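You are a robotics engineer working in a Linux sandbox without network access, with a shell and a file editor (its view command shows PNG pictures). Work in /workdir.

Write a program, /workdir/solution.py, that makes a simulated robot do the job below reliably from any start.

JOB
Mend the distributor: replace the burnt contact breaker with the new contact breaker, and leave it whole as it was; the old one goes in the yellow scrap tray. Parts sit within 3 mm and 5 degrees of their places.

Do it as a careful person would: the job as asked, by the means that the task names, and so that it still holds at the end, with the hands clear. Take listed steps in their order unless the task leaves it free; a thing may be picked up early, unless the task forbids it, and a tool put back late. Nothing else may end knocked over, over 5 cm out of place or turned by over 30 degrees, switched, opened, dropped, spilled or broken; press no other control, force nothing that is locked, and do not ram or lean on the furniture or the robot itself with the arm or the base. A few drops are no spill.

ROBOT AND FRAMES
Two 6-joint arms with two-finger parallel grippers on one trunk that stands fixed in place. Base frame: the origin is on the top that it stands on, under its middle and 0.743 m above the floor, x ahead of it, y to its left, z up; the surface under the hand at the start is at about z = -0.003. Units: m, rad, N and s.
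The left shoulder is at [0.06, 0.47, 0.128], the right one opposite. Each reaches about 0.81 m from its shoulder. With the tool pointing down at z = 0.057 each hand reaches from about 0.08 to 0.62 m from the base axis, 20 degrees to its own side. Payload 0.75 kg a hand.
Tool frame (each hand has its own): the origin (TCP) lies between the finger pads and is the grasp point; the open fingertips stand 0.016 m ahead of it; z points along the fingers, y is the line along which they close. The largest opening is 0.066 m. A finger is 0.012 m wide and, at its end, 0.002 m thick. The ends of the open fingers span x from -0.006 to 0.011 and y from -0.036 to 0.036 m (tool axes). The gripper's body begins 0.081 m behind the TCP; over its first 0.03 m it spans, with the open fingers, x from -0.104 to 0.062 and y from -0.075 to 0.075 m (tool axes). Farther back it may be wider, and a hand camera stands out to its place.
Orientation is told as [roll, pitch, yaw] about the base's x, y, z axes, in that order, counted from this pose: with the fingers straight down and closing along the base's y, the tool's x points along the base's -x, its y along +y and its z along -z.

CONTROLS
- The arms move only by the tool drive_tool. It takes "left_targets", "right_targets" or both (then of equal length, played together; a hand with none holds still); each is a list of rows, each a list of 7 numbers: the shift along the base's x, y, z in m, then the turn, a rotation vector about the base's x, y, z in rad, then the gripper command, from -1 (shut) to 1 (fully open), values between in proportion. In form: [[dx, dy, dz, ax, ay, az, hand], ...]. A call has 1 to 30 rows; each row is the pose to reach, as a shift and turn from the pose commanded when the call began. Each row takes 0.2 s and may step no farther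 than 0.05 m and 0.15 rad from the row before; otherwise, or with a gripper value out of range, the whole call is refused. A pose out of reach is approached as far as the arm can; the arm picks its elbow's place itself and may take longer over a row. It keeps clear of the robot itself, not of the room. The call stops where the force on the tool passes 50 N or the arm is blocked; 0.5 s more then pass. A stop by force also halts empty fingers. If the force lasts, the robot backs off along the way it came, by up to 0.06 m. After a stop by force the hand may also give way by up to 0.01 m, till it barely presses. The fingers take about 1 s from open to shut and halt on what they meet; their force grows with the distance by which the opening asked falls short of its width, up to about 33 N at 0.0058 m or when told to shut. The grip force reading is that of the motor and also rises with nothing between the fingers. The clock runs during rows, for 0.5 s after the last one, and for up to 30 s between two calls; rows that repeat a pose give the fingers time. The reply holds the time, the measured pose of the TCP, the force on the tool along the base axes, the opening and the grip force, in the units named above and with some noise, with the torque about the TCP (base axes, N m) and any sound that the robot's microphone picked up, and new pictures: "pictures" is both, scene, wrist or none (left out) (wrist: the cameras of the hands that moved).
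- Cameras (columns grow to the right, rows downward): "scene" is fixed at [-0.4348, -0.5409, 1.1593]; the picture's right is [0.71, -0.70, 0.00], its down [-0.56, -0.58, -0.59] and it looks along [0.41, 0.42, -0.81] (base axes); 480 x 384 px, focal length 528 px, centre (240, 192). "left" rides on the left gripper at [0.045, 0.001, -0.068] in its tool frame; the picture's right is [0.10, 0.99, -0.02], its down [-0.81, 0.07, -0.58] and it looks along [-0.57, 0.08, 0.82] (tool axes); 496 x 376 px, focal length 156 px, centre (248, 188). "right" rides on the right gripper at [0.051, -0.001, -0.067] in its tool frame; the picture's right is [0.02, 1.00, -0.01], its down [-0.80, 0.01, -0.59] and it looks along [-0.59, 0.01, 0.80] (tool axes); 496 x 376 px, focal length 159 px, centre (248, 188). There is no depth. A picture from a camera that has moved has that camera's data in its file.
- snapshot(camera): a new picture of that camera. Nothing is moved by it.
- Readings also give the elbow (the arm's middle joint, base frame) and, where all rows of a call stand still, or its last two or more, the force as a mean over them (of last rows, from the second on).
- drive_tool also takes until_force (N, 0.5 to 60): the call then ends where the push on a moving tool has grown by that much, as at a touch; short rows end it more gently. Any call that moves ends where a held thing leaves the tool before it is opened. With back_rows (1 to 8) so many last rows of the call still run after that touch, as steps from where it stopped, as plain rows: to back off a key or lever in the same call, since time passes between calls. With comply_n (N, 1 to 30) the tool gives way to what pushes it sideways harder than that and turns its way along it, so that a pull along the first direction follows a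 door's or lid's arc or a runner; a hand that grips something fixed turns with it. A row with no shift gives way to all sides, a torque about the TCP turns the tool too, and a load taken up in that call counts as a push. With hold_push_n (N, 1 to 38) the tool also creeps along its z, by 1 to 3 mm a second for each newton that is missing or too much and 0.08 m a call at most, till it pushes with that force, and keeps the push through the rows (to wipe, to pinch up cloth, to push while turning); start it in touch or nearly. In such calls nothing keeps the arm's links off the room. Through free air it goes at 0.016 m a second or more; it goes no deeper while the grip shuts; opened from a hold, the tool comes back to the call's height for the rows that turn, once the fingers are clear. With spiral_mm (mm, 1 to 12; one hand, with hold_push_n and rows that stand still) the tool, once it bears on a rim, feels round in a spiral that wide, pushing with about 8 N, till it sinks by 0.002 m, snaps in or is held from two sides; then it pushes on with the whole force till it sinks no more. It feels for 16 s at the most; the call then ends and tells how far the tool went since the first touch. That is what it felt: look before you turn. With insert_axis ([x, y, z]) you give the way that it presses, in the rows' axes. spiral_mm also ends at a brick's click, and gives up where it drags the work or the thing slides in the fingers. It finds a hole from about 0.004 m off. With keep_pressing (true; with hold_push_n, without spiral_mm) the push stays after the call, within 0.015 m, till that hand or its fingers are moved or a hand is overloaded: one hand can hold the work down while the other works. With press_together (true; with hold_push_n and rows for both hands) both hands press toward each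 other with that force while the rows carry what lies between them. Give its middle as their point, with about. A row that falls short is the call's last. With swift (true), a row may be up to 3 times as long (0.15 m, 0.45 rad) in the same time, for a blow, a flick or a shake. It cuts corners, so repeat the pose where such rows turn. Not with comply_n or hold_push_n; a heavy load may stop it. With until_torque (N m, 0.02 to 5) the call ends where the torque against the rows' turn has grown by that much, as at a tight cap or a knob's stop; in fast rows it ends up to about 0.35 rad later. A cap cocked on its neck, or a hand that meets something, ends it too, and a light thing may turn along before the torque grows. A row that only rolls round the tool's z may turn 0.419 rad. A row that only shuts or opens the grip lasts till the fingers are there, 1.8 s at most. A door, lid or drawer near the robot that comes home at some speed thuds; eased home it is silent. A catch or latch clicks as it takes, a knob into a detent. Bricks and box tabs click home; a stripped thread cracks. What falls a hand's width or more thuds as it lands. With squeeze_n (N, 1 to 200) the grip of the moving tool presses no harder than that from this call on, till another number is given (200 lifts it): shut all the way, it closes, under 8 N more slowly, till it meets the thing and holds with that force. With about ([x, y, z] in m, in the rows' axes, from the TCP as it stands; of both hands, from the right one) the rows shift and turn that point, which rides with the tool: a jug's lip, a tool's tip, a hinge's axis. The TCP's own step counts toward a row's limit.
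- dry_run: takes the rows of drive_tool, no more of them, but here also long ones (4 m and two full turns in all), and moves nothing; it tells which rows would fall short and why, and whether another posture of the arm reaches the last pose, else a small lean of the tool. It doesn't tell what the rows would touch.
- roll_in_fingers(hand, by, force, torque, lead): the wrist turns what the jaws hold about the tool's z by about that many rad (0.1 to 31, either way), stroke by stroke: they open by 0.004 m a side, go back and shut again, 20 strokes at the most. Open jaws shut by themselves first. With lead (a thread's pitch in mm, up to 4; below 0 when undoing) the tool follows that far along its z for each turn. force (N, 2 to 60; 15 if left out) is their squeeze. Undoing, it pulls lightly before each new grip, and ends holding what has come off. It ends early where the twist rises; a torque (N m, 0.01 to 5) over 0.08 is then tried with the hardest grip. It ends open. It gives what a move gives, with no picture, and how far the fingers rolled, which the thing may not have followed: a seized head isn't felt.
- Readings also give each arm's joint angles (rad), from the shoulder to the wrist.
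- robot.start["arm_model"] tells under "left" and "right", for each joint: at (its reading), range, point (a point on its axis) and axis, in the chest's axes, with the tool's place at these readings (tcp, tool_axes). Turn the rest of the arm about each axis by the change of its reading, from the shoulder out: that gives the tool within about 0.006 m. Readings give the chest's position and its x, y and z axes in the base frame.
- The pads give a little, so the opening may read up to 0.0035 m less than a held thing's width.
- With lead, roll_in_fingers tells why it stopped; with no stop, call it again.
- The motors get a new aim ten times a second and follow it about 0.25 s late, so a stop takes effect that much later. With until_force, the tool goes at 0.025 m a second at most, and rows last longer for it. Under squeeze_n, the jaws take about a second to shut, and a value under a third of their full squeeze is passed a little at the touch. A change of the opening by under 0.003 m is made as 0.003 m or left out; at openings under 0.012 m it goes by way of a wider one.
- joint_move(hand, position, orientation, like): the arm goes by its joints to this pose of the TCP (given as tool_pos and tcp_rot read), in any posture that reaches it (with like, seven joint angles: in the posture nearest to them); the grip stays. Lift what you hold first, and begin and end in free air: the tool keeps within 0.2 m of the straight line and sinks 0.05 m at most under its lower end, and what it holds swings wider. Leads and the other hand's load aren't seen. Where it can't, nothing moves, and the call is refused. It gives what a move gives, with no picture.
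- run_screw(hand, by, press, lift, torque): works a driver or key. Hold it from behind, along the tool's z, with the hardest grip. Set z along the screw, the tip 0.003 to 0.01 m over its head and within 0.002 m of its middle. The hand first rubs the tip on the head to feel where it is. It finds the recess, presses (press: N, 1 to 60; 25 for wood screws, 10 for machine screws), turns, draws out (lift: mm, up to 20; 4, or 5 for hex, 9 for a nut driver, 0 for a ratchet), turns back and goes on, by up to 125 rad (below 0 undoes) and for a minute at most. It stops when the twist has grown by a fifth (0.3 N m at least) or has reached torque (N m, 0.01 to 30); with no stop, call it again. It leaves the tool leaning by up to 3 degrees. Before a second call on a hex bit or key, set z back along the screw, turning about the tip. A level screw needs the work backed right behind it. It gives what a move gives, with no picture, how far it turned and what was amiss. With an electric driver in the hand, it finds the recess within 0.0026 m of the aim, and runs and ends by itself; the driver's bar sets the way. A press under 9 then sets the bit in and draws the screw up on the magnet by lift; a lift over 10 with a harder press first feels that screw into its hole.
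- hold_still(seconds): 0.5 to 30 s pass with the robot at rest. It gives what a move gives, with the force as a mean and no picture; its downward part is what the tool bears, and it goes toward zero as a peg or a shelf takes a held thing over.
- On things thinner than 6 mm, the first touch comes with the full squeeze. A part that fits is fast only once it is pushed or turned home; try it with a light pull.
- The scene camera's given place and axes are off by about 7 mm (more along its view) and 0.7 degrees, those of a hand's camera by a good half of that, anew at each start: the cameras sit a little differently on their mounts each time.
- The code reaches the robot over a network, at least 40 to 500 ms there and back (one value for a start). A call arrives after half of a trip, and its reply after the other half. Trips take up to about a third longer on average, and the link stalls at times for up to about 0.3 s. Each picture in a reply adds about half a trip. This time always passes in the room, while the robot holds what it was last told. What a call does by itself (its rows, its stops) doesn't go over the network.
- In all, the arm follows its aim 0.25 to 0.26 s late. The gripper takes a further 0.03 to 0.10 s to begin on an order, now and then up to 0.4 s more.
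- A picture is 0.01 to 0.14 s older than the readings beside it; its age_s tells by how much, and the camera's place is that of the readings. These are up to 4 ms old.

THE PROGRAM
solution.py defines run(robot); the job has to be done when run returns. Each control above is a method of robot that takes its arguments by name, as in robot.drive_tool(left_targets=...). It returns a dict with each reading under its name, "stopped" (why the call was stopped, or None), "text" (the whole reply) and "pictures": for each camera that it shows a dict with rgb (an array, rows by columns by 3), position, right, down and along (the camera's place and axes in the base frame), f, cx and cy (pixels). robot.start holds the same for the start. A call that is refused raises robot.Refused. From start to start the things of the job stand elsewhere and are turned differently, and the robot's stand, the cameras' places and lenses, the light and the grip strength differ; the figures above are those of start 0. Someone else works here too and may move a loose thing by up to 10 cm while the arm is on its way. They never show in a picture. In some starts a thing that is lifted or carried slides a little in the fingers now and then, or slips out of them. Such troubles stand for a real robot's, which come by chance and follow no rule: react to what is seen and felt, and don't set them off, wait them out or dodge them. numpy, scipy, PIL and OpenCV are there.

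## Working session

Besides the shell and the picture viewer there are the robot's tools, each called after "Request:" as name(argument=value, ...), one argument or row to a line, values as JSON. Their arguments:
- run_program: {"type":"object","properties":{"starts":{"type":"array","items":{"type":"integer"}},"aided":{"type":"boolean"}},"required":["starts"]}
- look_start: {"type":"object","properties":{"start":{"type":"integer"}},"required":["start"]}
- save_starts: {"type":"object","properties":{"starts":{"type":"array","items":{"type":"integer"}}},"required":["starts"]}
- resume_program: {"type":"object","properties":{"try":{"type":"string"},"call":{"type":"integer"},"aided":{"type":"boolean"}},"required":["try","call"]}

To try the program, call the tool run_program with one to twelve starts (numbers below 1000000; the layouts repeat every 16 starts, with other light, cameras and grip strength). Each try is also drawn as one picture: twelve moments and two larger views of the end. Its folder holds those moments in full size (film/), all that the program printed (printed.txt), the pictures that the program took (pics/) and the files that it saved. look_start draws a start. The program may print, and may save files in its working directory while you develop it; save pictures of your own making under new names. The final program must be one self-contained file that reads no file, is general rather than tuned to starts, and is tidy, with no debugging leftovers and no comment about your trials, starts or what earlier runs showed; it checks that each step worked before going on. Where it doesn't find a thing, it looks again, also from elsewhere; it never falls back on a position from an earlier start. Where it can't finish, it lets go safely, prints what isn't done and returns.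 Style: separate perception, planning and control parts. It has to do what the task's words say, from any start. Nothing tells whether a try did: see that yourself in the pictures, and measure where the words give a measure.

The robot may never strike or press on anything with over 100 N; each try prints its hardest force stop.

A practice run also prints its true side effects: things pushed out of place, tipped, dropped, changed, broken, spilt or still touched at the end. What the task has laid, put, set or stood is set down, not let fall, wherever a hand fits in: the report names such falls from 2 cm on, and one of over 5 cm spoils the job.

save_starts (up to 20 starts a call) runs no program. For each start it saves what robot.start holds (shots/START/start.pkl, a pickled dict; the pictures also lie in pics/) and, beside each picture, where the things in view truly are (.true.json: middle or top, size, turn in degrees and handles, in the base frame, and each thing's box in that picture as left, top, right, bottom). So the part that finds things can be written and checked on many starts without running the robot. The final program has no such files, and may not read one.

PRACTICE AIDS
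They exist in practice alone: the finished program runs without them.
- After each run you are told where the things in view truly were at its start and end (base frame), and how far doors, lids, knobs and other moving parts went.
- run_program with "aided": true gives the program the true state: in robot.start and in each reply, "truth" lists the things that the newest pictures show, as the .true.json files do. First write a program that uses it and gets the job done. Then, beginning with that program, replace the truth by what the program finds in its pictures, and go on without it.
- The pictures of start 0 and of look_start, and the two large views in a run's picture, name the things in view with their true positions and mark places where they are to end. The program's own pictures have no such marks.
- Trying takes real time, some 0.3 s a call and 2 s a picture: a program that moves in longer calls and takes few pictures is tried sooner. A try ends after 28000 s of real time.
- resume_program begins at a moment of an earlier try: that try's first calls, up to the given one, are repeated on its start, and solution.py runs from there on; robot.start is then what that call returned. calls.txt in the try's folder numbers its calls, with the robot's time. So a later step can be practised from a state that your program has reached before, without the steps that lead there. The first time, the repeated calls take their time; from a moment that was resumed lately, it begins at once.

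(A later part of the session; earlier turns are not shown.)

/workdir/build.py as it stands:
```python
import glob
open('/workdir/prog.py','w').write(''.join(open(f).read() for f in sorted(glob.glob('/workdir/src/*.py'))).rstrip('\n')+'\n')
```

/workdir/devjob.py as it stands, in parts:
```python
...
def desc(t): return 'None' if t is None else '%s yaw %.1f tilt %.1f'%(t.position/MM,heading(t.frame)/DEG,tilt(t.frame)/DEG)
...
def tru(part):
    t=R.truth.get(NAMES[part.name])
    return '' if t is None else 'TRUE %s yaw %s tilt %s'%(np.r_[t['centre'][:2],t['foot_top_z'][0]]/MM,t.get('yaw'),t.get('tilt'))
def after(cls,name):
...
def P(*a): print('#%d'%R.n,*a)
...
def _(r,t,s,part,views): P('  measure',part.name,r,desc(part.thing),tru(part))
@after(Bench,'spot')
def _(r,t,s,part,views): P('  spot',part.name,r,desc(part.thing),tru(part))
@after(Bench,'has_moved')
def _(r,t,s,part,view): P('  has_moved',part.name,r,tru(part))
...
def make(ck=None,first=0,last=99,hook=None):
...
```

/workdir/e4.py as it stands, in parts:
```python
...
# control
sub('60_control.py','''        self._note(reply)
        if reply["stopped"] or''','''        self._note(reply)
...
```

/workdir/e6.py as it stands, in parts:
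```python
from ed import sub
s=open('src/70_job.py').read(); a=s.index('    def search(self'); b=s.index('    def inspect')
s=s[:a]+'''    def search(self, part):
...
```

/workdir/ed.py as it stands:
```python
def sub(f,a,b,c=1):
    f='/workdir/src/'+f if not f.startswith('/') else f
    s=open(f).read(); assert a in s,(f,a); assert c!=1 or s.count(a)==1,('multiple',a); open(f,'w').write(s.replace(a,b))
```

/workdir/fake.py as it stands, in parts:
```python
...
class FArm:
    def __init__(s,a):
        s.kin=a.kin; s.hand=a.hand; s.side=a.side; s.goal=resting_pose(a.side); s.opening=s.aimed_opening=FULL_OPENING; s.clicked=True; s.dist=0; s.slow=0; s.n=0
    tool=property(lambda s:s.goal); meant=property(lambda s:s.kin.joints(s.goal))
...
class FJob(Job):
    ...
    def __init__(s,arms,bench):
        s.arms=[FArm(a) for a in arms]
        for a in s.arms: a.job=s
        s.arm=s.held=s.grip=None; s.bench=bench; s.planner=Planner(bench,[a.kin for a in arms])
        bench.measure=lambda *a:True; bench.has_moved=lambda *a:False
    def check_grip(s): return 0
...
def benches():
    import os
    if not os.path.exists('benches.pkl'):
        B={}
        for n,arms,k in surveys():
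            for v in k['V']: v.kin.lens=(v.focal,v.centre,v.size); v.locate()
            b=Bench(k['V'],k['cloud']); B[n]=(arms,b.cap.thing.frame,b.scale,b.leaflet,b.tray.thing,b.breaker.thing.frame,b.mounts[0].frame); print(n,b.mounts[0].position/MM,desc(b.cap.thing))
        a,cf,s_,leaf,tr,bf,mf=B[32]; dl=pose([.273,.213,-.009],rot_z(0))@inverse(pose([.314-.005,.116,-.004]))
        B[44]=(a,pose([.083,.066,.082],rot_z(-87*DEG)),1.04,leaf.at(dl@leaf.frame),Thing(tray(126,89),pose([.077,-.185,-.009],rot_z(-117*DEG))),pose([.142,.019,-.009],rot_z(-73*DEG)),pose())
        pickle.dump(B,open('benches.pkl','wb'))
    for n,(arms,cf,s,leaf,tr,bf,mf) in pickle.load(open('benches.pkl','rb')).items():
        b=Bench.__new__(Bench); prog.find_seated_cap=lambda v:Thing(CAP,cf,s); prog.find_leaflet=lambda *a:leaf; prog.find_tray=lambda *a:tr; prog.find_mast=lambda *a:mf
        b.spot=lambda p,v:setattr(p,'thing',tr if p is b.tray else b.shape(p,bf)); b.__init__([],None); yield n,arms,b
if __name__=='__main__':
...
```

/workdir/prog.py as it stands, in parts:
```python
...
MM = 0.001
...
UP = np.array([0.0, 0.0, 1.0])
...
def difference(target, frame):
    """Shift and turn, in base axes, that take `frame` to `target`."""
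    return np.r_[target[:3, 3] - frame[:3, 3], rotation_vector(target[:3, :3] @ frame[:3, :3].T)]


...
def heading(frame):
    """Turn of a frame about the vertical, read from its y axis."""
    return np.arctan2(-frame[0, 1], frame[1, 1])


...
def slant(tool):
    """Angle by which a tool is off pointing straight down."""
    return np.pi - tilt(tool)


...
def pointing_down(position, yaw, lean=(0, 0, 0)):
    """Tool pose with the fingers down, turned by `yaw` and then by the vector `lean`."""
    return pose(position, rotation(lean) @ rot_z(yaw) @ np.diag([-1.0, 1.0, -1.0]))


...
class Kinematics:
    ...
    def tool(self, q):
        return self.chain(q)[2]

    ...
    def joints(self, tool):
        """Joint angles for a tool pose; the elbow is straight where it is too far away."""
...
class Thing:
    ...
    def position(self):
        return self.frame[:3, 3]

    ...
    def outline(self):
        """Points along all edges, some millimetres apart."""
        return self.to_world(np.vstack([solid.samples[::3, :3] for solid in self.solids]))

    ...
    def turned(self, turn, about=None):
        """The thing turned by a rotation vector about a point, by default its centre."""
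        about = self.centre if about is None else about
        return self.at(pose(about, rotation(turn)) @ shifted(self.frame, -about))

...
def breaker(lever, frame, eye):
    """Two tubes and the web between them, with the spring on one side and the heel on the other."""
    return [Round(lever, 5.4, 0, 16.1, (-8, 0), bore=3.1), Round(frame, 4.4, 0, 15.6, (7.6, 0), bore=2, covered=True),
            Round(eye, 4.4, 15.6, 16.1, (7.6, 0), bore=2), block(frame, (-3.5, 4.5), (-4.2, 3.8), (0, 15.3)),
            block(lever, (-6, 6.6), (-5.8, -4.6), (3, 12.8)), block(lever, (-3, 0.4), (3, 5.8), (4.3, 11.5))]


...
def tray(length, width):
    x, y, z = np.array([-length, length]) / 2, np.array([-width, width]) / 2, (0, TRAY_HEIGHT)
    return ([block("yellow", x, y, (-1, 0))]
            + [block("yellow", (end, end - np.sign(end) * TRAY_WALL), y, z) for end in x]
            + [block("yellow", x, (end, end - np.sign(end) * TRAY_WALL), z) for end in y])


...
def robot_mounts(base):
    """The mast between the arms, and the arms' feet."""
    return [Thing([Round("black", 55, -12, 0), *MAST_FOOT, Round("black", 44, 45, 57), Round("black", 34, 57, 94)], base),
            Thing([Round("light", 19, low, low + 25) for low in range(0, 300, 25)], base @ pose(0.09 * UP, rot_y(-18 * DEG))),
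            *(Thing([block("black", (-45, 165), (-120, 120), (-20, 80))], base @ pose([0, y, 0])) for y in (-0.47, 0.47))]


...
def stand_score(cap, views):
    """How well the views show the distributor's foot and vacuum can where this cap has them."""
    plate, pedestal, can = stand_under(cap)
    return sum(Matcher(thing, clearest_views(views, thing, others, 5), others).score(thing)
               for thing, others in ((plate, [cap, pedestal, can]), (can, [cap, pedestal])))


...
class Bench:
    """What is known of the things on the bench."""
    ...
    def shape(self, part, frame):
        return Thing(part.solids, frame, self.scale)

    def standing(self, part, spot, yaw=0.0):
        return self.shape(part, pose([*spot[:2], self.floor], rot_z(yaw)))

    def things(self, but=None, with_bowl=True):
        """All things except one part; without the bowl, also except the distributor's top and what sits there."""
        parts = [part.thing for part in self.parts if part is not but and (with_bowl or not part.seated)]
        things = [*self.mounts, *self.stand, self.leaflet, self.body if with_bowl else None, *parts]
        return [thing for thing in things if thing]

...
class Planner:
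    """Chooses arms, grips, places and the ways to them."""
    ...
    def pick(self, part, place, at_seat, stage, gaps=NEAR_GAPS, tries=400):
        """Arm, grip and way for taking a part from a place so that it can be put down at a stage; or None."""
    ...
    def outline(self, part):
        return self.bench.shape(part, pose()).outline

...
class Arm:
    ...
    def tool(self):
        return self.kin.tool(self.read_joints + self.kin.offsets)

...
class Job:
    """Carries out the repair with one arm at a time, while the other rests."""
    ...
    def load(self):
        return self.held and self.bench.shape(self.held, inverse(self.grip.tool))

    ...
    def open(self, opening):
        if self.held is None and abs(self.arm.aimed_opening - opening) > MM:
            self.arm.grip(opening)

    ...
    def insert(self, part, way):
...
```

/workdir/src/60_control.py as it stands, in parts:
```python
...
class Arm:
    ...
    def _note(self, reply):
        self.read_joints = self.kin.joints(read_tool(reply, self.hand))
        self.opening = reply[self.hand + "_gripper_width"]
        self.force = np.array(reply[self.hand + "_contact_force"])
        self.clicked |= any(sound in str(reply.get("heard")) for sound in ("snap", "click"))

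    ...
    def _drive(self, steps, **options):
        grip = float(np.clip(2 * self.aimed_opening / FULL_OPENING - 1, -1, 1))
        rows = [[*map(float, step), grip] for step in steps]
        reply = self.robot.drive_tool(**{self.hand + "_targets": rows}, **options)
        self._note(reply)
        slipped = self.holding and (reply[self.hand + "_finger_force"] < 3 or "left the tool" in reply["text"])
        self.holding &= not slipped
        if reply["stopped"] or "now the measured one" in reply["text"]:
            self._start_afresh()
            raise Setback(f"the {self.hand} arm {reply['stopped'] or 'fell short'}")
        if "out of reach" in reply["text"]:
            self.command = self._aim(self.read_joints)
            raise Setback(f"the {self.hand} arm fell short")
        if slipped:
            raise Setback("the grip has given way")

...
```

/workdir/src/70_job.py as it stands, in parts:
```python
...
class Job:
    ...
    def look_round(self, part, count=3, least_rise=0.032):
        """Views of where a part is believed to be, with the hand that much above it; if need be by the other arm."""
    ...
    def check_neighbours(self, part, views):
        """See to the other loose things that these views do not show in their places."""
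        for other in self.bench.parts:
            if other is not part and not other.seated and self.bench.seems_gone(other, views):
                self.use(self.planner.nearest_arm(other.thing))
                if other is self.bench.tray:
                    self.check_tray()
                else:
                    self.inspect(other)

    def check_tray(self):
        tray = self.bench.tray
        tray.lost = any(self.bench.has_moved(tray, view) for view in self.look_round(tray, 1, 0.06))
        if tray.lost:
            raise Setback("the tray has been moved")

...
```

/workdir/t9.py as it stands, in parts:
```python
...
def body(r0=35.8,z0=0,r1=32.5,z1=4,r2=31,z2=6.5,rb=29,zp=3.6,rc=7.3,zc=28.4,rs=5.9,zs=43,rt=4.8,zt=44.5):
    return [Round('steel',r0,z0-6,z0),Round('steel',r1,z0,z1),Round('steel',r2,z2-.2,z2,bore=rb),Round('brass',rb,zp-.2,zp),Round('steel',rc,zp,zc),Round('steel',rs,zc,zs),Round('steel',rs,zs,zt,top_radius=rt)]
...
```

```bash
cd /workdir && cat > e8.py <<'E'
from ed import sub
sub('60_control.py','''        self._note(reply)
        slipped = self.holding and (reply[self.hand + "_finger_force"] < 3 or "left the tool" in reply["text"])
''','''        slipped = self.holding and (reply[self.hand + "_finger_force"] < 3 or "left the tool" in reply["text"]
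                                    or reply[self.hand + "_gripper_width"] < self.opening - 5 * MM)
        self._note(reply)
''')
sub('/workdir/devjob.py','''@after(Bench,'spot')
def _(r,t,s,part,views): P('  spot',part.name,r,desc(part.thing),tru(part))
''','''@after(Bench,'spot_tray')
def _(r,t,s,views): P('  spot tray',desc(s.tray.thing),tru(s.tray))
@after(Bench,'spot_breaker')
def _(r,t,s,views): P('  spot breaker',desc(s.breaker.thing),tru(s.breaker))
@after(Bench,'suspects')
def _(r,t,s,part,views): P('  suspects',part.name,len(views),'views',[(g.position/MM).round().astype(int).tolist() for g in r],tru(part))
@after(Bench,'_fit_fallen')
def _(r,t,s,part,views): P('  fallen',part.name,len(views),'views',desc(r[0]),'c',r[0].centre/MM,'score %.2f cpu %.0f'%(r[1],t))
@after(Bench,'seems_gone')
def _(r,t,s,part,views):
    if r: P('  seems_gone',part.name,tru(part))
''')
sub('/workdir/fake.py','bench.measure=lambda *a:True;','bench.measure=lambda *a:True; bench.seems_gone=lambda *a:False;')
sub('/workdir/fake.py',"b.spot=lambda p,v:setattr(p,'thing',tr if p is b.tray else b.shape(p,bf));","b.spot_tray=lambda v:setattr(b.tray,'thing',tr); b.spot_breaker=lambda v:setattr(b.breaker,'thing',b.shape(b.breaker,bf));")
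sub('/workdir/fake.py','s.clicked=True; s.dist','s.clicked=s.holding=True; s.dist')
E
python e8.py; python build.py; export OMP_NUM_THREADS=1 OPENBLAS_NUM_THREADS=1; (timeout 500 python fake.py 35 38 39 > a.txt 2>&1 & cat > t56.py <<'E'
from vis import *
import glob
for f in sorted(glob.glob('surv/*.pkl'))[::2]:
    V,cloud,truth=pickle.load(open(f,'rb')); b=Bench(V,cloud); T={t['name']:t for t in truth} if isinstance(truth,list) else truth
    c=b.cap.thing; print(f,desc(c),T['distributor cap']['yaw'],np.array([stand_score(c.turned(UP*q*np.pi/2,c.position),V) for q in range(4)]),b.breaker.lost,b.tray.lost,len(b.overview),flush=True)
E
timeout 500 python t56.py > b.txt 2>&1; wait); cat a.txt b.txt
cat > solution.py <<'E'
import sys; sys.path.insert(0,'/workdir')
import devjob
run=devjob.make()
E
```

```text
Traceback (most recent call last):
  File "/workdir/fake.py", line 58, in <module>
    for name,st in j.steps()[1:]: st()
                                  ~~^^
  File "/workdir/prog.py", line 1867, in scrap
    self.persist(burnt, lambda: self.lies_in_tray(burnt) or self.transfer(burnt, Stage.GOAL) and self.lies_in_tray(burnt))
    ~~~~~~~~~~~~^^^^^^^^^^^^^^^^^^^^^^^^^^^^^^^^^^^^^^^^^^^^^^^^^^^^^^^^^^^^^^^^^^^^^^^^^^^^^^^^^^^^^^^^^^^^^^^^^^^^^^^^^^
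  File "/workdir/prog.py", line 1876, in persist
    if attempt():
       ~~~~~~~^^
  File "/workdir/prog.py", line 1867, in <lambda>
    self.persist(burnt, lambda: self.lies_in_tray(burnt) or self.transfer(burnt, Stage.GOAL) and self.lies_in_tray(burnt))
                                                            ~~~~~~~~~~~~~^^^^^^^^^^^^^^^^^^^
  File "/workdir/prog.py", line 1887, in transfer
    return self.put(stages) == stage
           ~~~~~~~~^^^^^^^^
  File "/workdir/prog.py", line 2100, in put
    self.check_tray(self.look_round(self.bench.tray, 1, 0.06))
    ~~~~~~~~~~~~~~~^^^^^^^^^^^^^^^^^^^^^^^^^^^^^^^^^^^^^^^^^^^
TypeError: Job.check_tray() takes 1 positional argument but 2 were given
surv/0.pkl [108.04  64.68  83.41] yaw -89.2 tilt 0.0 s 1.010 -89.0 [3.53 0.85 1.91 0.54] False False 24
surv/12.pkl [86.85 63.95 82.28] yaw -86.3 tilt 0.0 s 1.038 -87.0 [3.57 1.08 2.11 0.69] False False 24
surv/3.pkl [122.07 -26.11  91.15] yaw -89.7 tilt 0.0 s 1.075 -89.0 [4.30 1.45 2.08 0.83] False False 24
surv/33.pkl [153.98  25.69  90.47] yaw -90.6 tilt 0.0 s 1.094 -91.0 [3.82 0.41 2.14 0.81] False False 24
surv/35.pkl [121.67 -25.64  91.50] yaw -89.7 tilt 0.0 s 1.073 -89.0 [3.88 0.88 1.77 0.97] False False 24
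surv/37.pkl [140.00  12.66 100.04] yaw -86.3 tilt 0.0 s 1.147 -86.0 [3.52 0.88 1.54 0.76] False False 24
surv/39.pkl [96.64 56.36 90.00] yaw -91.3 tilt 0.0 s 1.068 -90.0 [3.90 1.02 1.85 0.88] False False 24
surv/40.pkl [128.80  78.70  86.52] yaw -89.7 tilt 0.0 s 1.084 -90.0 [3.66 1.22 2.07 0.84] False False 24
surv/42.pkl [109.95  26.33  86.14] yaw -90.8 tilt 0.0 s 1.028 -92.0 [4.09 1.18 1.48 0.33] False False 24
surv/45.pkl [139.17  70.94  83.86] yaw -94.9 tilt 0.0 s 1.030 -95.0 [3.64 1.06 1.85 1.45] False False 24
surv/47.pkl [102.13  64.28  91.12] yaw -83.6 tilt 0.0 s 1.023 -85.0 [3.93 0.77 1.93 0.41] False False 24
surv/6.pkl [143.90  59.11  97.05] yaw -89.9 tilt 0.0 s 1.118 -90.0 [3.78 0.81 2.18 1.01] False False 24
surv/8.pkl [128.96  78.58  86.19] yaw -89.7 tilt 0.0 s 1.084 -90.0 [3.99 1.46 2.02 0.99] False False 24
```

```bash
cd /workdir && python - <<'E'
from ed import sub
sub('70_job.py','self.check_tray(self.look_round(self.bench.tray, 1, 0.06))','self.check_tray()')
E
python build.py; export OMP_NUM_THREADS=1 OPENBLAS_NUM_THREADS=1; (timeout 500 python fake.py 35 38 > a.txt 2>&1 & timeout 500 python fake.py 39 44 > b.txt 2>&1; wait); cat a.txt b.txt
```

```text
35 17s fast 10.7 m in 117, slow 1.10 cap[l w54 l0 r7 h0]>1(120,272 l0 r-13 h0) rot[l w22 l0 r7 h0]>1(140,173 l0 r15 h0) dus[l w55 l0 r7 h0]>1(19,242 l0 r-10 h0) bur[r w25 l0 r83 h8]>0(165,-279 l0 r1 h0) new[r w25 l0 r139 h0]>0(110,-26 l0 r83 h16) dus[l w55 l0 r-10 h0]>0(122,-29 l0 r7 h0) rot[l w22 l0 r0 h0]>0(123,-29 l0 r-8 h0) cap[l w54 l0 r-13 h0]>0(122,-29 l0 r7 h8) 
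38 14s fast 4.1 m in 45, slow 0.61 cap[l w54 l0 r-4 h16]>1(183,273 l0 r-13 h0) rot[l w22 l0 r-4 h0]>1(196,183 l0 r10 h0) dus[l w55 l0 r-4 h0]>1(62,267 l0 r-14 h0) bur[r w25 l0 r82 h8]>0(147,-214 l0 r11 h0) FAILED fit the new breaker: no hand gets at the new breaker
39 20s fast 10.7 m in 117, slow 1.11 cap[l w54 l0 r6 h0]>1(165,272 l0 r-2 h0) rot[l w22 l0 r6 h0]>1(164,182 l0 r-10 h0) dus[l w55 l0 r6 h0]>1(59,267 l0 r-0 h0) bur[l w25 l0 r-85 h8]>0(129,-114 l0 r7 h0) new[l w25 l10 r132 h0]>0(80,56 l10 r92 h16) dus[l w55 l0 r-0 h0]>0(97,53 l0 r6 h0) rot[l w22 l0 r-10 h0]>0(97,53 l0 r6 h0) cap[l w54 l0 r-2 h0]>0(97,53 l0 r6 h8) 
44 30s fast 11.2 m in 127, slow 1.29 cap[l w54 l0 r0 h16]>1(97,257 l0 r10 h0) rot[l w22 l0 r0 h0]>1(127,176 l0 r73 h0) dus[l w55 l0 r0 h0]>1(19,192 l0 r-8 h0) bur[r w25 l0 r86 h8]>0(77,-182 l0 r-3 h0) new[l w10 l10 r-14 h0]>1(2,276 l10 r2 h0) new[l w25 l0 r-75 h8]>0(72,65 l0 r-91 h16) dus[l w55 l0 r-8 h0]>0(83,63 l0 r0 h0) rot[l w22 l0 r73 h0]>0(83,63 l0 r0 h0) cap[l w54 l0 r10 h16]>0(83,63 l0 r0 h8) 
```

Request:
run_program(
  starts=[7,8,6,3],
  aided=true,
)

```text
start 7: the program ran to its end; ended at 1317 s after 731 calls; force stops 0; side effects: none; picture: runs/027_start7/film.png
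truly, at the start (base frame, m): contact breaker middle [0.171, 0.11, 0.003], turned -116.0 degrees; distributor cap middle [0.096, 0.056, 0.13], turned -90.0 degrees; yellow scrap tray top [0.131, -0.111, -0.001], turned -3.0 degrees; distributor leaflet middle [0.314, -0.004, 0.126], turned -91.0 degrees; mainshaft leaflet middle [0.532, 0.053, 0.126], turned 90.0 degrees
truly, at the end (base frame, m): distributor cap middle [0.096, 0.056, 0.13], turned -90.0 degrees; burnt contact breaker middle [0.128, -0.11, 0.008], turned -179.0 degrees; yellow scrap tray top [0.131, -0.111, -0.001], turned -3.0 degrees; scrap tray middle [0.131, -0.111, 0.007], turned -3.0 degrees
#730 The distributor is mended. calls 731 t 1317 real 876 s

start 8: the program ran to its end; ended at 1110 s after 779 calls; force stops 0; side effects: none; picture: runs/027_start8/film.png
truly, at the start (base frame, m): contact breaker middle [0.192, -0.02, 0.0], turned 101.0 degrees; distributor cap middle [0.13, 0.079, 0.128], turned -90.0 degrees; yellow scrap tray top [0.162, -0.17, -0.005], turned -97.0 degrees; distributor leaflet middle [0.354, 0.081, 0.122], turned -90.0 degrees; scrap tray middle [0.162, -0.17, 0.003], turned -97.0 degrees; mainshaft leaflet middle [0.573, 0.06, 0.122], turned 90.0 degrees
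truly, at the end (base frame, m): distributor cap middle [0.13, 0.079, 0.128], turned -90.0 degrees; burnt contact breaker middle [0.164, -0.165, 0.004], turned -30.0 degrees; yellow scrap tray top [0.162, -0.17, -0.005], turned -97.0 degrees; scrap tray middle [0.162, -0.17, 0.003], turned -97.0 degrees; distributor leaflet middle [0.354, 0.081, 0.122], turned -90.0 degrees
#777 The distributor is mended. calls 779 t 1110 real 791 s

start 6: the program ran to its end; ended at 585 s after 387 calls; force stops 0; side effects: none; picture: runs/027_start6/film.png
truly, at the start (base frame, m): distributor cap middle [0.143, 0.056, 0.14], turned -90.0 degrees; yellow scrap tray top [0.139, -0.22, 0.002], turned -91.0 degrees; distributor leaflet middle [0.336, 0.087, 0.122], turned -95.0 degrees; scrap tray middle [0.139, -0.22, 0.01], turned -91.0 degrees; mainshaft leaflet middle [0.606, 0.055, 0.122], turned 91.0 degrees
truly, at the end (base frame, m): contact breaker middle [0.045, 0.059, 0.007], turned 3.0 degrees; dust shield middle [0.06, 0.268, 0.01], turned -91.0 degrees; rotor arm middle [0.195, 0.178, 0.009], turned -180.0 degrees; distributor cap middle [0.18, 0.271, 0.041], turned -60.0 degrees; burnt contact breaker middle [0.139, -0.219, 0.011], turned -32.0 degrees; yellow scrap tray top [0.139, -0.22, 0.002], turned -91.0 degrees; scrap tray middle [0.139, -0.22, 0.01], turned -91.0 degrees; distributor leaflet middle [0.336, 0.087, 0.122], turned -95.0 degrees
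#384 Stopped: no hand gets at the new breaker. Not done: fit the new breaker, put the dust shield back, put the rotor arm back, put the cap back, see that the burnt breaker is still in the tray. calls 387 t 585 real 449 s

start 3: the program ran to its end; ended at 1171 s after 738 calls; force stops 0; side effects: none; picture: runs/027_start3/film.png
truly, at the start (base frame, m): contact breaker middle [0.018, -0.106, 0.007], turned -134.0 degrees; distributor cap middle [0.12, -0.028, 0.134], turned -89.0 degrees; yellow scrap tray top [0.166, -0.285, 0.002], turned -95.0 degrees; scrap tray middle [0.166, -0.285, 0.01], turned -95.0 degrees; mainshaft leaflet middle [0.553, -0.057, 0.136], turned 88.0 degrees
truly, at the end (base frame, m): distributor cap middle [0.12, -0.028, 0.134], turned -89.0 degrees; burnt contact breaker middle [0.165, -0.284, 0.011], turned -30.0 degrees; yellow scrap tray top [0.166, -0.285, 0.002], turned -95.0 degrees; scrap tray middle [0.166, -0.285, 0.01], turned -95.0 degrees; distributor leaflet middle [0.305, 0.076, 0.136], turned -86.0 degrees
#737 The distributor is mended. calls 738 t 1171 real 811 s
```

```bash
cd /workdir && for s in 7 8 3; do grep -h "=====\|seems_gone\|sits_right\|heard\|!!!!" runs/027_start$s/out.txt | cut -c1-170; done; ./lg 027_start6 330 390
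```

```text
#0 ===== 0 survey the bench t=0
#64 ===== 1 take off the cap t=138
   #94 t=213.0 drive_tool: heard: pop
#130 ===== 2 take off the rotor arm t=263
   #166 t=326.9 drive_tool: heard: pop
#194 ===== 3 take off the dust shield t=367
#261 ===== 4 put the burnt breaker in the tray t=480
#356 ===== 5 fit the new breaker t=660
#451   sits_right new breaker True [-0.05 -0.43 -1.31] [-0.24 -0.79 -1.31] TRUE [80.00 56.00 92.00] yaw -91.0 tilt 0
#451 ===== 6 put the dust shield back t=820
#526   sits_right dust shield True [-0.16  0.06 -0.08] [0.22 0.22 0.00] TRUE [95.00 56.00 92.00] yaw -86.0 tilt 0
#526 ===== 7 put the rotor arm back t=951
   #597 t=1071.2 drive_tool: heard: snap
#620   sits_right rotor arm True [-0.31 -0.19 -0.06] [-0.81  1.48  0.41] TRUE [ 96.00  51.00 119.00] yaw -90.0 tilt 0
#620 ===== 8 put the cap back t=1113
   #692 t=1228.7 drive_tool: heard: snap
#718   sits_right cap True [-0.07  0.22 -0.16] [0.43 0.02 0.20] TRUE [96.00 56.00 88.00] yaw -90.0 tilt 0
#718 ===== 9 see that the burnt breaker is still in the tray t=1277
#730 !!!! The distributor is mended.
#0 ===== 0 survey the bench t=0
#64 ===== 1 take off the cap t=114
   #99 t=185.1 drive_tool: heard: pop
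#139 ===== 2 take off the rotor arm t=228
   #176 t=279.3 drive_tool: heard: pop
#207 ===== 3 take off the dust shield t=312
#270 ===== 4 put the burnt breaker in the tray t=396
#355 ===== 5 fit the new breaker t=521
#442   sits_right new breaker True [ 0.09 -0.38 -1.20] [-1.14  0.03 -0.32] TRUE [115.00  79.00  90.00] yaw -90.0 tilt 0
#442 ===== 6 put the dust shield back t=636
#524   sits_right dust shield True [-0.32 -0.14 -0.28] [ 0.03 -0.16 -0.00] TRUE [130.00  79.00  90.00] yaw -87.0 tilt 0
#524 ===== 7 put the rotor arm back t=759
#619   sits_right rotor arm True [-0.56 -0.01  0.79] [-1.25  0.98 -1.26] TRUE [130.00  74.00 118.00] yaw -90.0 tilt 0
   #636 t=900.7 drive_tool: heard: snap
#651   sits_right rotor arm True [-0.19 -0.43 -0.38] [-1.62  0.34 -0.17] TRUE [130.00  73.00 117.00] yaw -90.0 tilt 0
#651 ===== 8 put the cap back t=928
   #736 t=1029.4 drive_tool: heard: snap
#766   sits_right cap True [ 0.39  0.05 -0.11] [-0.07 -0.34  0.11] TRUE [130.00  79.00  86.00] yaw -90.0 tilt 0
#766 ===== 9 see that the burnt breaker is still in the tray t=1073
#777 !!!! The distributor is mended.
#0 ===== 0 survey the bench t=0
#64 ===== 1 take off the cap t=123
   #104 t=201.8 drive_tool: heard: pop
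#143 ===== 2 take off the rotor arm t=250
   #184 t=312.0 drive_tool: heard: pop
#219 ===== 3 take off the dust shield t=354
#283 ===== 4 put the burnt breaker in the tray t=450
#372 ===== 5 fit the new breaker t=598
#466   sits_right new breaker True [ 0.19 -0.15 -0.42] [-0.52 -0.75 -0.33] TRUE [105.00 -28.00  96.00] yaw -90.0 tilt 0
#466 ===== 6 put the dust shield back t=734
#543   sits_right dust shield True [ 0.37 -0.35  0.01] [-0.01 -0.20  0.00] TRUE [121.00 -28.00  96.00] yaw -89.0 tilt 0
#543 ===== 7 put the rotor arm back t=863
   #604 t=950.2 drive_tool: heard: snap
#628   sits_right rotor arm True [-0.37 -0.23 -0.46] [-0.89  1.57  1.17] TRUE [121.00 -34.00 123.00] yaw -87.0 tilt 0
#628 ===== 8 put the cap back t=987
   #699 t=1087.9 drive_tool: heard: snap
#725   sits_right cap True [ 0.48 -0.10 -0.50] [-0.12 -0.30 -0.12] TRUE [120.00 -28.00  92.00] yaw -89.0 tilt 0
#725 ===== 9 see that the burnt breaker is still in the tray t=1129
#737 !!!! The distributor is mended.
#332   in hand: moved [0.07 0.01 0.08] [ 0.00  0.00 -0.38] score 1.52 [127.71  58.54 119.64] yaw -89.6 tilt 0.3 TRUE [127.00  57.00 119.00] yaw -90.0 tilt 0 w 28.1
#343   in hand: moved [-0.12  0.00  0.18] [ 0.02 -0.09 -0.60] score 1.58 [ 144.16 -217.86   22.26] yaw -30.0 tilt 0.3 TRUE [ 138.00 -220.00   21.00] yaw -31.0 tilt 1 w 28.1
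#349    creep r -> False dir [ 0.03  0.02 -1.00] miss [ 0.30  0.63 12.41] [ 0.37 -0.01 -0.16] 27.1/2 20.8/3 18.4/3 14.4/3 12.7/9 12.4/17
#351    grip 36.4 -> 36.0 {}
#364    grip 66.0 -> 66.1 {}
#374   measure burnt breaker True [ 144.93 -216.96    2.95] yaw -31.3 tilt 0.2 TRUE [ 139.00 -219.00    2.00] yaw -32.0 tilt 0
#374 ===== 5 fit the new breaker t=530
#374   choose_grip new breaker L w 10.2 [63.42 62.97 17.95] yaw 4 lean 15 cpu 5.6
#384   measure new breaker True [48.31 60.64 -1.87] yaw 2.3 tilt 0.0 TRUE [45.00 59.00 -2.00] yaw 3.0 tilt 0
#384 !!!! Stopped: no hand gets at the new breaker. Not done: fit the new breaker, put the dust shield back, put the rotor arm back, put the cap back, see that the burnt breaker is still in the tray.
```

View /workdir/runs/027_start6/film.png

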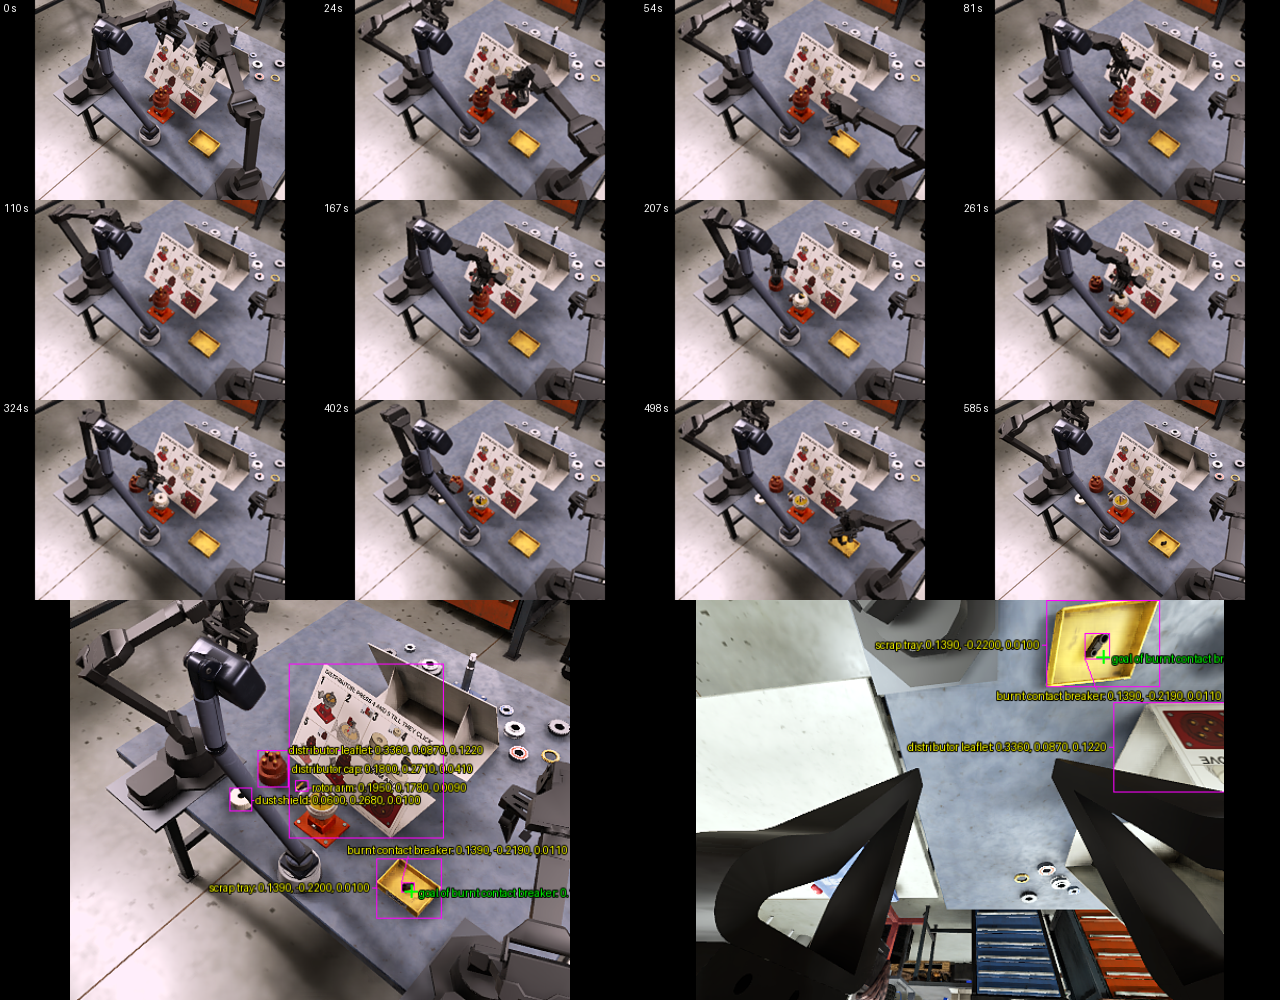

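```bash
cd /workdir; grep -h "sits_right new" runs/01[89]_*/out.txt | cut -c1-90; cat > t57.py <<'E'
from fake import *
import glob
K={}
for n,(arms,*_) in pickle.load(open('benches.pkl','rb')).items():
    if n!=44: K[n]=[a.kin for a in arms],_[-1]
for f in sorted(glob.glob('runs/0[12]*/ck_*_s1.pkl')):
    try: j=pickle.load(open(f,'rb')); K[int(f.split('start')[1].split('/')[0])]=[a.kin for a in j.arms],j.bench.mounts[0].frame
    except Exception as e: pass
pickle.dump(K,open('kins.pkl','wb'))
for n,(ks,m) in sorted(K.items()):
    T=pointing_down([.05,.06,.005],0)
    print(n,ks[0].offsets/DEG,'mast',m[:3,3]/MM,'read-true',*[(difference(k.tool(k.joints(T)-k.offsets),T)[:3]+m[:3,3])/MM for k in ks])
E
python t57.py
```

```text
#485   sits_right new breaker True [ 0.05 -0.88 -0.85] [ 1.07 -0.67 -1.75] TRUE [100.00  6
#460   sits_right new breaker True [-0.63 -0.56 -0.43] [-1.14 -0.06 -0.81] TRUE [133.00  2
#542   sits_right new breaker True [-0.07  0.37 -0.55] [-0.31  0.23  0.07] TRUE [69.00 65.
#507   sits_right new breaker True [-0.58 -1.01 -1.08] [-1.75 -0.16  0.59] TRUE [121.00  7
#510   sits_right new breaker True [-0.73 -0.18  0.23] [-0.31  0.51  0.02] TRUE [ 97.00  2
#514   sits_right new breaker True [-0.13  0.17  0.09] [-0.43 -0.77 -1.22] TRUE [119.00  1
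#468   sits_right new breaker True [-0.19 -0.37 -0.84] [-1.26  0.28  0.00] TRUE [115.00  7
0 [-1.11  0.34  0.38  2.82  0.84  2.85] mast [-6.36 -0.86 -0.56] read-true [-6.26 -7.16  3.70] [-6.26  4.14  1.77]
1 [ 0.43  0.21 -0.69 -0.84 -0.25  2.65] mast [ 5.86 -0.53  1.08] read-true [ 5.29  4.43 -0.26] [ 8.19 -7.84 -1.07]
2 [-0.57 -0.07  0.24  0.77 -1.46  3.22] mast [ 1.19  0.82 -1.17] read-true [ 3.13  4.46 -0.60] [-2.47  2.92 -3.64]
3 [-2.03  0.69 -0.18  4.59 -2.06  1.95] mast [ 0.39  2.71 -0.53] read-true [1.65 9.06 4.17] [-3.01  4.86  2.25]
4 [-0.59 -0.20 -0.19  1.99  1.33 -2.17] mast [-2.00  0.19 -0.37] read-true [-3.31 -2.81 -2.49] [-0.30 -0.44 -5.71]
5 [-0.12  0.03  0.21  0.57 -1.48 -1.13] mast [ 4.99  1.29 -0.03] read-true [4.27 4.97 1.17] [ 6.81 -3.05  0.72]
6 [-0.30 -0.56  0.30  2.60  0.32 -0.58] mast [ 2.74  1.36 -0.49] read-true [-2.37 -0.50 -3.11] [10.15 -7.22 -6.34]
7 [-0.87 -0.05 -0.10 -0.03 -1.70 -1.00] mast [-0.07  2.30  1.09] read-true [6.31 8.94 0.37] [-8.71 10.53  1.82]
8 [-0.00 -0.27  0.21 -0.47 -0.15  0.91] mast [-1.25 -0.25 -0.72] read-true [ 0.10 -0.56 -1.78] [-2.85  2.19 -1.14]
11 [ 0.42 -0.03 -0.36 -2.22 -2.07  1.61] mast [ 6.91 -0.44  0.29] read-true [10.61  9.05 -1.19] [ 3.36 -5.35 -1.53]
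12 [ 1.27 -0.12 -0.19 -2.44  0.34  2.14] mast [ 4.45 -1.97 -0.51] read-true [ 2.17 -1.72 -2.05] [ 7.97 -9.61 -1.08]
13 [ 0.12 -0.02 -0.27  0.02  1.99  1.98] mast [-2.93  0.94  0.35] read-true [-3.99 -4.19 -0.81] [-0.48  4.44 -1.84]
32 [-1.07  0.33  0.55  2.91  0.70  2.18] mast [-5.47  0.18 -1.11] read-true [-5.91 -6.76  3.83] [-6.11  4.52  1.39]
33 [ 0.43  0.32 -0.74 -0.82 -0.20  2.23] mast [ 6.28 -0.53  1.18] read-true [5.65 4.35 0.39] [ 8.00 -7.90 -0.47]
34 [-0.75 -0.13  0.37  0.87 -1.55  3.00] mast [ 0.24  1.01 -1.31] read-true [ 3.15  4.22 -0.65] [-3.04  3.28 -4.11]
35 [-1.97  0.70 -0.13  4.61 -2.11  2.04] mast [ 0.70  2.92 -0.63] read-true [1.48 9.13 4.34] [-2.98  4.85  3.18]
36 [-0.63 -0.20 -0.14  2.02  1.25 -1.98] mast [-2.29  0.41 -0.16] read-true [-3.41 -2.63 -2.11] [-0.30 -0.29 -5.28]
37 [-0.10  0.09  0.12  0.63 -1.42 -0.73] mast [4.86 1.47 1.24] read-true [3.87 5.48 2.41] [ 6.24 -3.05  2.11]
38 [-0.21 -0.51  0.28  2.53  0.35 -0.11] mast [3.58 1.21 0.28] read-true [-2.00 -0.74 -2.10] [10.65 -7.63 -5.60]
39 [-0.88 -0.18  0.06 -0.02 -1.76 -1.06] mast [0.29 2.01 1.01] read-true [6.71 8.02 0.09] [-8.49 10.14  0.90]
40 [-0.02 -0.28  0.11 -0.49 -0.07  1.25] mast [-1.57 -0.22 -0.13] read-true [-0.03 -0.15 -1.64] [-2.94  2.43 -0.26]
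41 [ 1.05 -0.59  0.02 -1.24  1.13 -2.14] mast [1.49 1.15 0.25] read-true [-2.75 -1.60 -3.82] [ 4.53 -1.77 -1.79]
42 [-0.78  0.12  0.87  5.09  3.13 -4.86] mast [-6.38  0.92 -0.01] read-true [-14.64 -16.28   5.57] [ 4.16 -2.18  1.65]
43 [ 0.41 -0.07 -0.24 -2.20 -2.19  2.15] mast [ 7.33 -0.28  0.08] read-true [10.99  8.85 -1.13] [ 3.12 -5.26 -0.87]
45 [ 0.09 -0.01 -0.34 -0.00  2.10  1.69] mast [-3.15  0.22  1.08] read-true [-3.95 -4.80 -0.35] [-0.75  4.04 -2.06]
46 [-1.35  0.28 -0.08  0.81 -3.12 -3.02] mast [ 2.25  1.97 -0.08] read-true [ 9.53 12.65  1.87] [-6.30  7.48 -0.58]
47 [ 1.71 -0.75  0.15 -2.14  1.99 -3.23] mast [ 3.91 -1.52  1.39] read-true [-2.84 -7.72 -3.21] [ 13.02 -10.49  -2.07]
```

```bash
cd /workdir && cat > t58.py <<'E'
from fake import *
for n,arms,b in benches():
    p=b.breaker.thing.position; d=lambda t:np.hypot(*(t.outline[:,:2]-p[:2]).T).min()/MM
    print(n%16,p[:2]/MM,'yaw %.0f'%(heading(b.breaker.thing.frame)/DEG),'mast %.0f body %.0f plate %.0f can %.0f tray %.0f leaf %.0f'%(np.hypot(*(p-b.mounts[0].position)[:2])/MM,np.hypot(*(p-b.body.position)[:2])/MM,d(b.stand[0]),d(b.stand[2]),d(b.tray.thing),d(b.leaflet)),'dist',b.body.position[:2]/MM,'tray',b.tray.thing.position[:2]/MM)
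E
python t58.py
```

```text
0 [   0.10 -133.71] yaw -174 mast 134 body 226 plate 160 can 250 tray 109 leaf 231 dist [108.70  64.76] tray [ 142.44 -218.34]
1 [  21.49 -219.04] yaw 69 mast 219 body 278 plate 206 can 305 tray 118 leaf 265 dist [153.98  25.69] tray [ 185.64 -249.41]
2 [  15.89 -121.61] yaw 134 mast 124 body 236 plate 162 can 260 tray 105 leaf 230 dist [137.47  80.81] tray [ 156.71 -192.02]
3 [  17.46 -103.41] yaw -133 mast 108 body 130 plate 63 can 147 tray 153 leaf 197 dist [121.65 -25.77] tray [ 162.92 -281.74]
4 [44.89 83.18] yaw 52 mast 95 body 89 plate 19 can 44 tray 223 leaf 162 dist [110.70  23.60] tray [  34.61 -206.28]
5 [212.76 -45.12] yaw 28 mast 213 body 93 plate 21 can 115 tray 152 leaf 42 dist [140.00  12.67] tray [ 198.84 -259.31]
6 [49.24 60.58] yaw 3 mast 75 body 95 plate 48 can 92 tray 223 leaf 192 dist [144.26  59.34] tray [ 145.64 -216.79]
7 [171.96 109.14] yaw -115 mast 202 body 92 plate 29 can 52 tray 178 leaf 47 dist [96.64 56.36] tray [ 128.62 -110.67]
8 [191.10 -19.73] yaw 102 mast 194 body 116 plate 44 can 143 tray 89 leaf 64 dist [128.80  78.70] tray [ 160.42 -169.51]
9 [185.04 158.15] yaw -149 mast 242 body 110 plate 41 can 54 tray 246 leaf 53 dist [113.18  74.68] tray [  62.40 -127.19]
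10 [ 129.88 -145.33] yaw 139 mast 200 body 173 plate 117 can 203 tray 35 leaf 84 dist [109.94  26.32] tray [ 132.35 -240.19]
11 [ 93.33 -92.99] yaw 45 mast 126 body 172 plate 112 can 202 tray 48 leaf 144 dist [128.53  75.46] tray [ 167.54 -193.32]
13 [ 73.27 -92.52] yaw -19 mast 120 body 176 plate 114 can 205 tray 33 leaf 192 dist [139.17  70.94] tray [  84.70 -172.64]
14 [ 71.25 -74.16] yaw 111 mast 103 body 127 plate 62 can 153 tray 105 leaf 122 dist [126.64  39.66] tray [ 151.39 -236.80]
15 [ 91.43 213.57] yaw 106 mast 232 body 150 plate 95 can 67 tray 333 leaf 118 dist [102.13  64.29] tray [  81.63 -166.75]
12 [142.00  19.00] yaw -73 mast 143 body 75 plate 13 can 96 tray 148 leaf 49 dist [83.00 66.00] tray [  77.00 -185.00]
```

```bash
cd /workdir && cat > t59.py <<'E'
from fake import *
K=pickle.load(open('kins.pkl','rb')); B=list(benches())
def case(seed):
    rng=np.random.default_rng(seed); n,arms,b=B[rng.integers(16)]; ks,mast=K[list(K)[rng.integers(len(K))]]; b.mounts=robot_mounts(mast)
    for p in b.parts[:4]: p.thing=None; p.seated=False
    while 1:
        p=np.array([rng.uniform(0,.22),rng.uniform(-.22,.22)]); d=lambda t:np.hypot(*(t.outline[:,:2]-p).T).min()/MM; t=b.standing(b.breaker,p,rng.uniform(0,7))
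        sl=np.array([np.hypot(*(p-mast[:2,3]))/MM-74,d(b.stand[0])-14,d(b.stand[2])-20,d(b.tray.thing)-25,d(b.leaflet)-35])
        if 0<sl.min()<15 and min(o.gap(t.outline) for o in b.things(b.breaker))>.002: break
    b.breaker.thing=t; return b,Planner(b,ks),'%d L%d %s yaw %.0f slack %s'%(seed,n%16,(p/MM).round(),heading(t.frame)/DEG,sl.round().astype(int))
if __name__=='__main__':
  for seed in eval(sys.argv[1]):
    b,pl,s=case(seed); t0=time.time()
    for st in list(Stage)[:3]:
        r=pl.pick(b.breaker,b.breaker.thing.frame,False,st)
        if r: break
    print(s,'%.0fs'%(time.time()-t0),'%s w%.0f lean %.0f'%(st.name,r[1].hold.width,slant(r[2].end)/DEG) if r else 'NONE',flush=True)
E
export OMP_NUM_THREADS=1 OPENBLAS_NUM_THREADS=1; (timeout 560 python t59.py "range(0,80,2)" > a.txt 2>&1 & timeout 560 python t59.py "range(1,80,2)" > b.txt 2>&1; wait); cat a.txt b.txt | grep -c .;  cat a.txt b.txt | grep -v " [0-3]s GOAL"
```

```text
80
2 L14 [147.00 -34.00] yaw -106 slack [ 77   4  85 110  17] 1s STANDING w10 lean 0
6 L7 [ 70.00 -36.00] yaw -4 slack [  1  22 106   1 110] 4s NONE
12 L9 [103.00 188.00] yaw 104 slack [138  44  14 242 101] 1s STANDING w12 lean 10
14 L2 [50.00 66.00] yaw 30 slack [  7  28  71 178 171] 2s STANDING w25 lean 40
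24 L6 [  9.00 -74.00] yaw 152 slack [  0 101 191  99 187] 1s STANDING w25 lean 20
28 L10 [ 11.00 -75.00] yaw -9 slack [  4  59 142 103 177] 1s STANDING w25 lean 30
30 L1 [55.00 63.00] yaw 2 slack [  7  39  60 235 179] 2s STANDING w10 lean 15
34 L1 [87.00 43.00] yaw -170 slack [ 28   7  41 205 148] 4s NONE
38 L3 [100.00  87.00] yaw 119 slack [ 55  42  12 274  69] 1s STANDING w11 lean 10
42 L1 [ 122.00 -192.00] yaw -28 slack [152 146 232   2 126] 0s STANDING w11 lean 0
46 L8 [171.00   5.00] yaw -60 slack [90  2 92 86 49] 1s STANDING w10 lean 10
50 L13 [52.00 65.00] yaw 26 slack [  6  29  72 166 178] 3s STANDING w10 lean 15
66 L12 [104.00 154.00] yaw 41 slack [108  17   3 240  40] 1s STANDING w10 lean 10
68 L7 [ 36.00 110.00] yaw 19 slack [ 39   3  20 151 148] 2s STANDING w11 lean 15
74 L3 [82.00 59.00] yaw 145 slack [ 22  15   9 249  89] 2s STANDING w10 lean 15
78 L11 [156.00 162.00] yaw 94 slack [146  16   6 267  17] 1s STANDING w10 lean 20
1 L7 [ 69.00 -34.00] yaw -28 slack [  1  20 104   4 112] 3s STANDING w11 lean 20
3 L13 [87.00 -9.00] yaw 59 slack [ 13  16 102  88 140] 1s STANDING w25 lean 30
9 L6 [63.00 45.00] yaw -48 slack [  5  20  68 181 142] 5s NONE
11 L2 [81.00  5.00] yaw -94 slack [  7   7  98 110 137] 2s STANDING w10 lean 18
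13 L15 [ 63.00 138.00] yaw 33 slack [ 78   9   1 236 119] 1s STANDING w25 lean 30
15 L15 [ 76.00 -19.00] yaw 31 slack [  3  12  94  79 121] 1s STANDING w25 lean 20
17 L11 [61.00 57.00] yaw -168 slack [  8   9  58 172 123] 4s NONE
19 L9 [122.00   4.00] yaw 15 slack [41  2 81 59 70] 2s STANDING w25 lean 20
21 L4 [43.00 76.00] yaw 38 slack [ 11   6  26 191 127] 3s STANDING w12 lean 15
23 L0 [144.00 156.00] yaw 81 slack [136  23  15 289  27] 1s STANDING w10 lean 10
31 L8 [15.00 76.00] yaw -170 slack [  3  54  89 181 205] 1s STANDING w25 lean 30
37 L2 [ 70.00 -22.00] yaw 33 slack [  1  35 127  89 146] 2s STANDING w10 lean 10
53 L13 [23.00 73.00] yaw -31 slack [  4  59  93 180 207] 3s STANDING w11 lean 40
57 L1 [189.00 111.00] yaw 28 slack [143  13   5 265  43] 1s STANDING w10 lean 10
69 L0 [173.00  91.00] yaw 26 slack [127   8  32 229   4] 1s STANDING w10 lean 15
71 L12 [ 35.00 -69.00] yaw 81 slack [  3  64 151  25 130] 1s STANDING w12 lean 20
73 L14 [145.00 -35.00] yaw 36 slack [ 73   5  86 108  19] 1s STANDING w11 lean 20
75 L10 [34.00 72.00] yaw -86 slack [  2  20  37 231 176] 1s STANDING w12 lean 20
77 L0 [ 70.00 -48.00] yaw -39 slack [ 10  45 127  89 118] 1s STANDING w10 lean 10
79 L1 [208.00 110.00] yaw 18 slack [155  14  17 268  24] 1s STANDING w10 lean 0
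```

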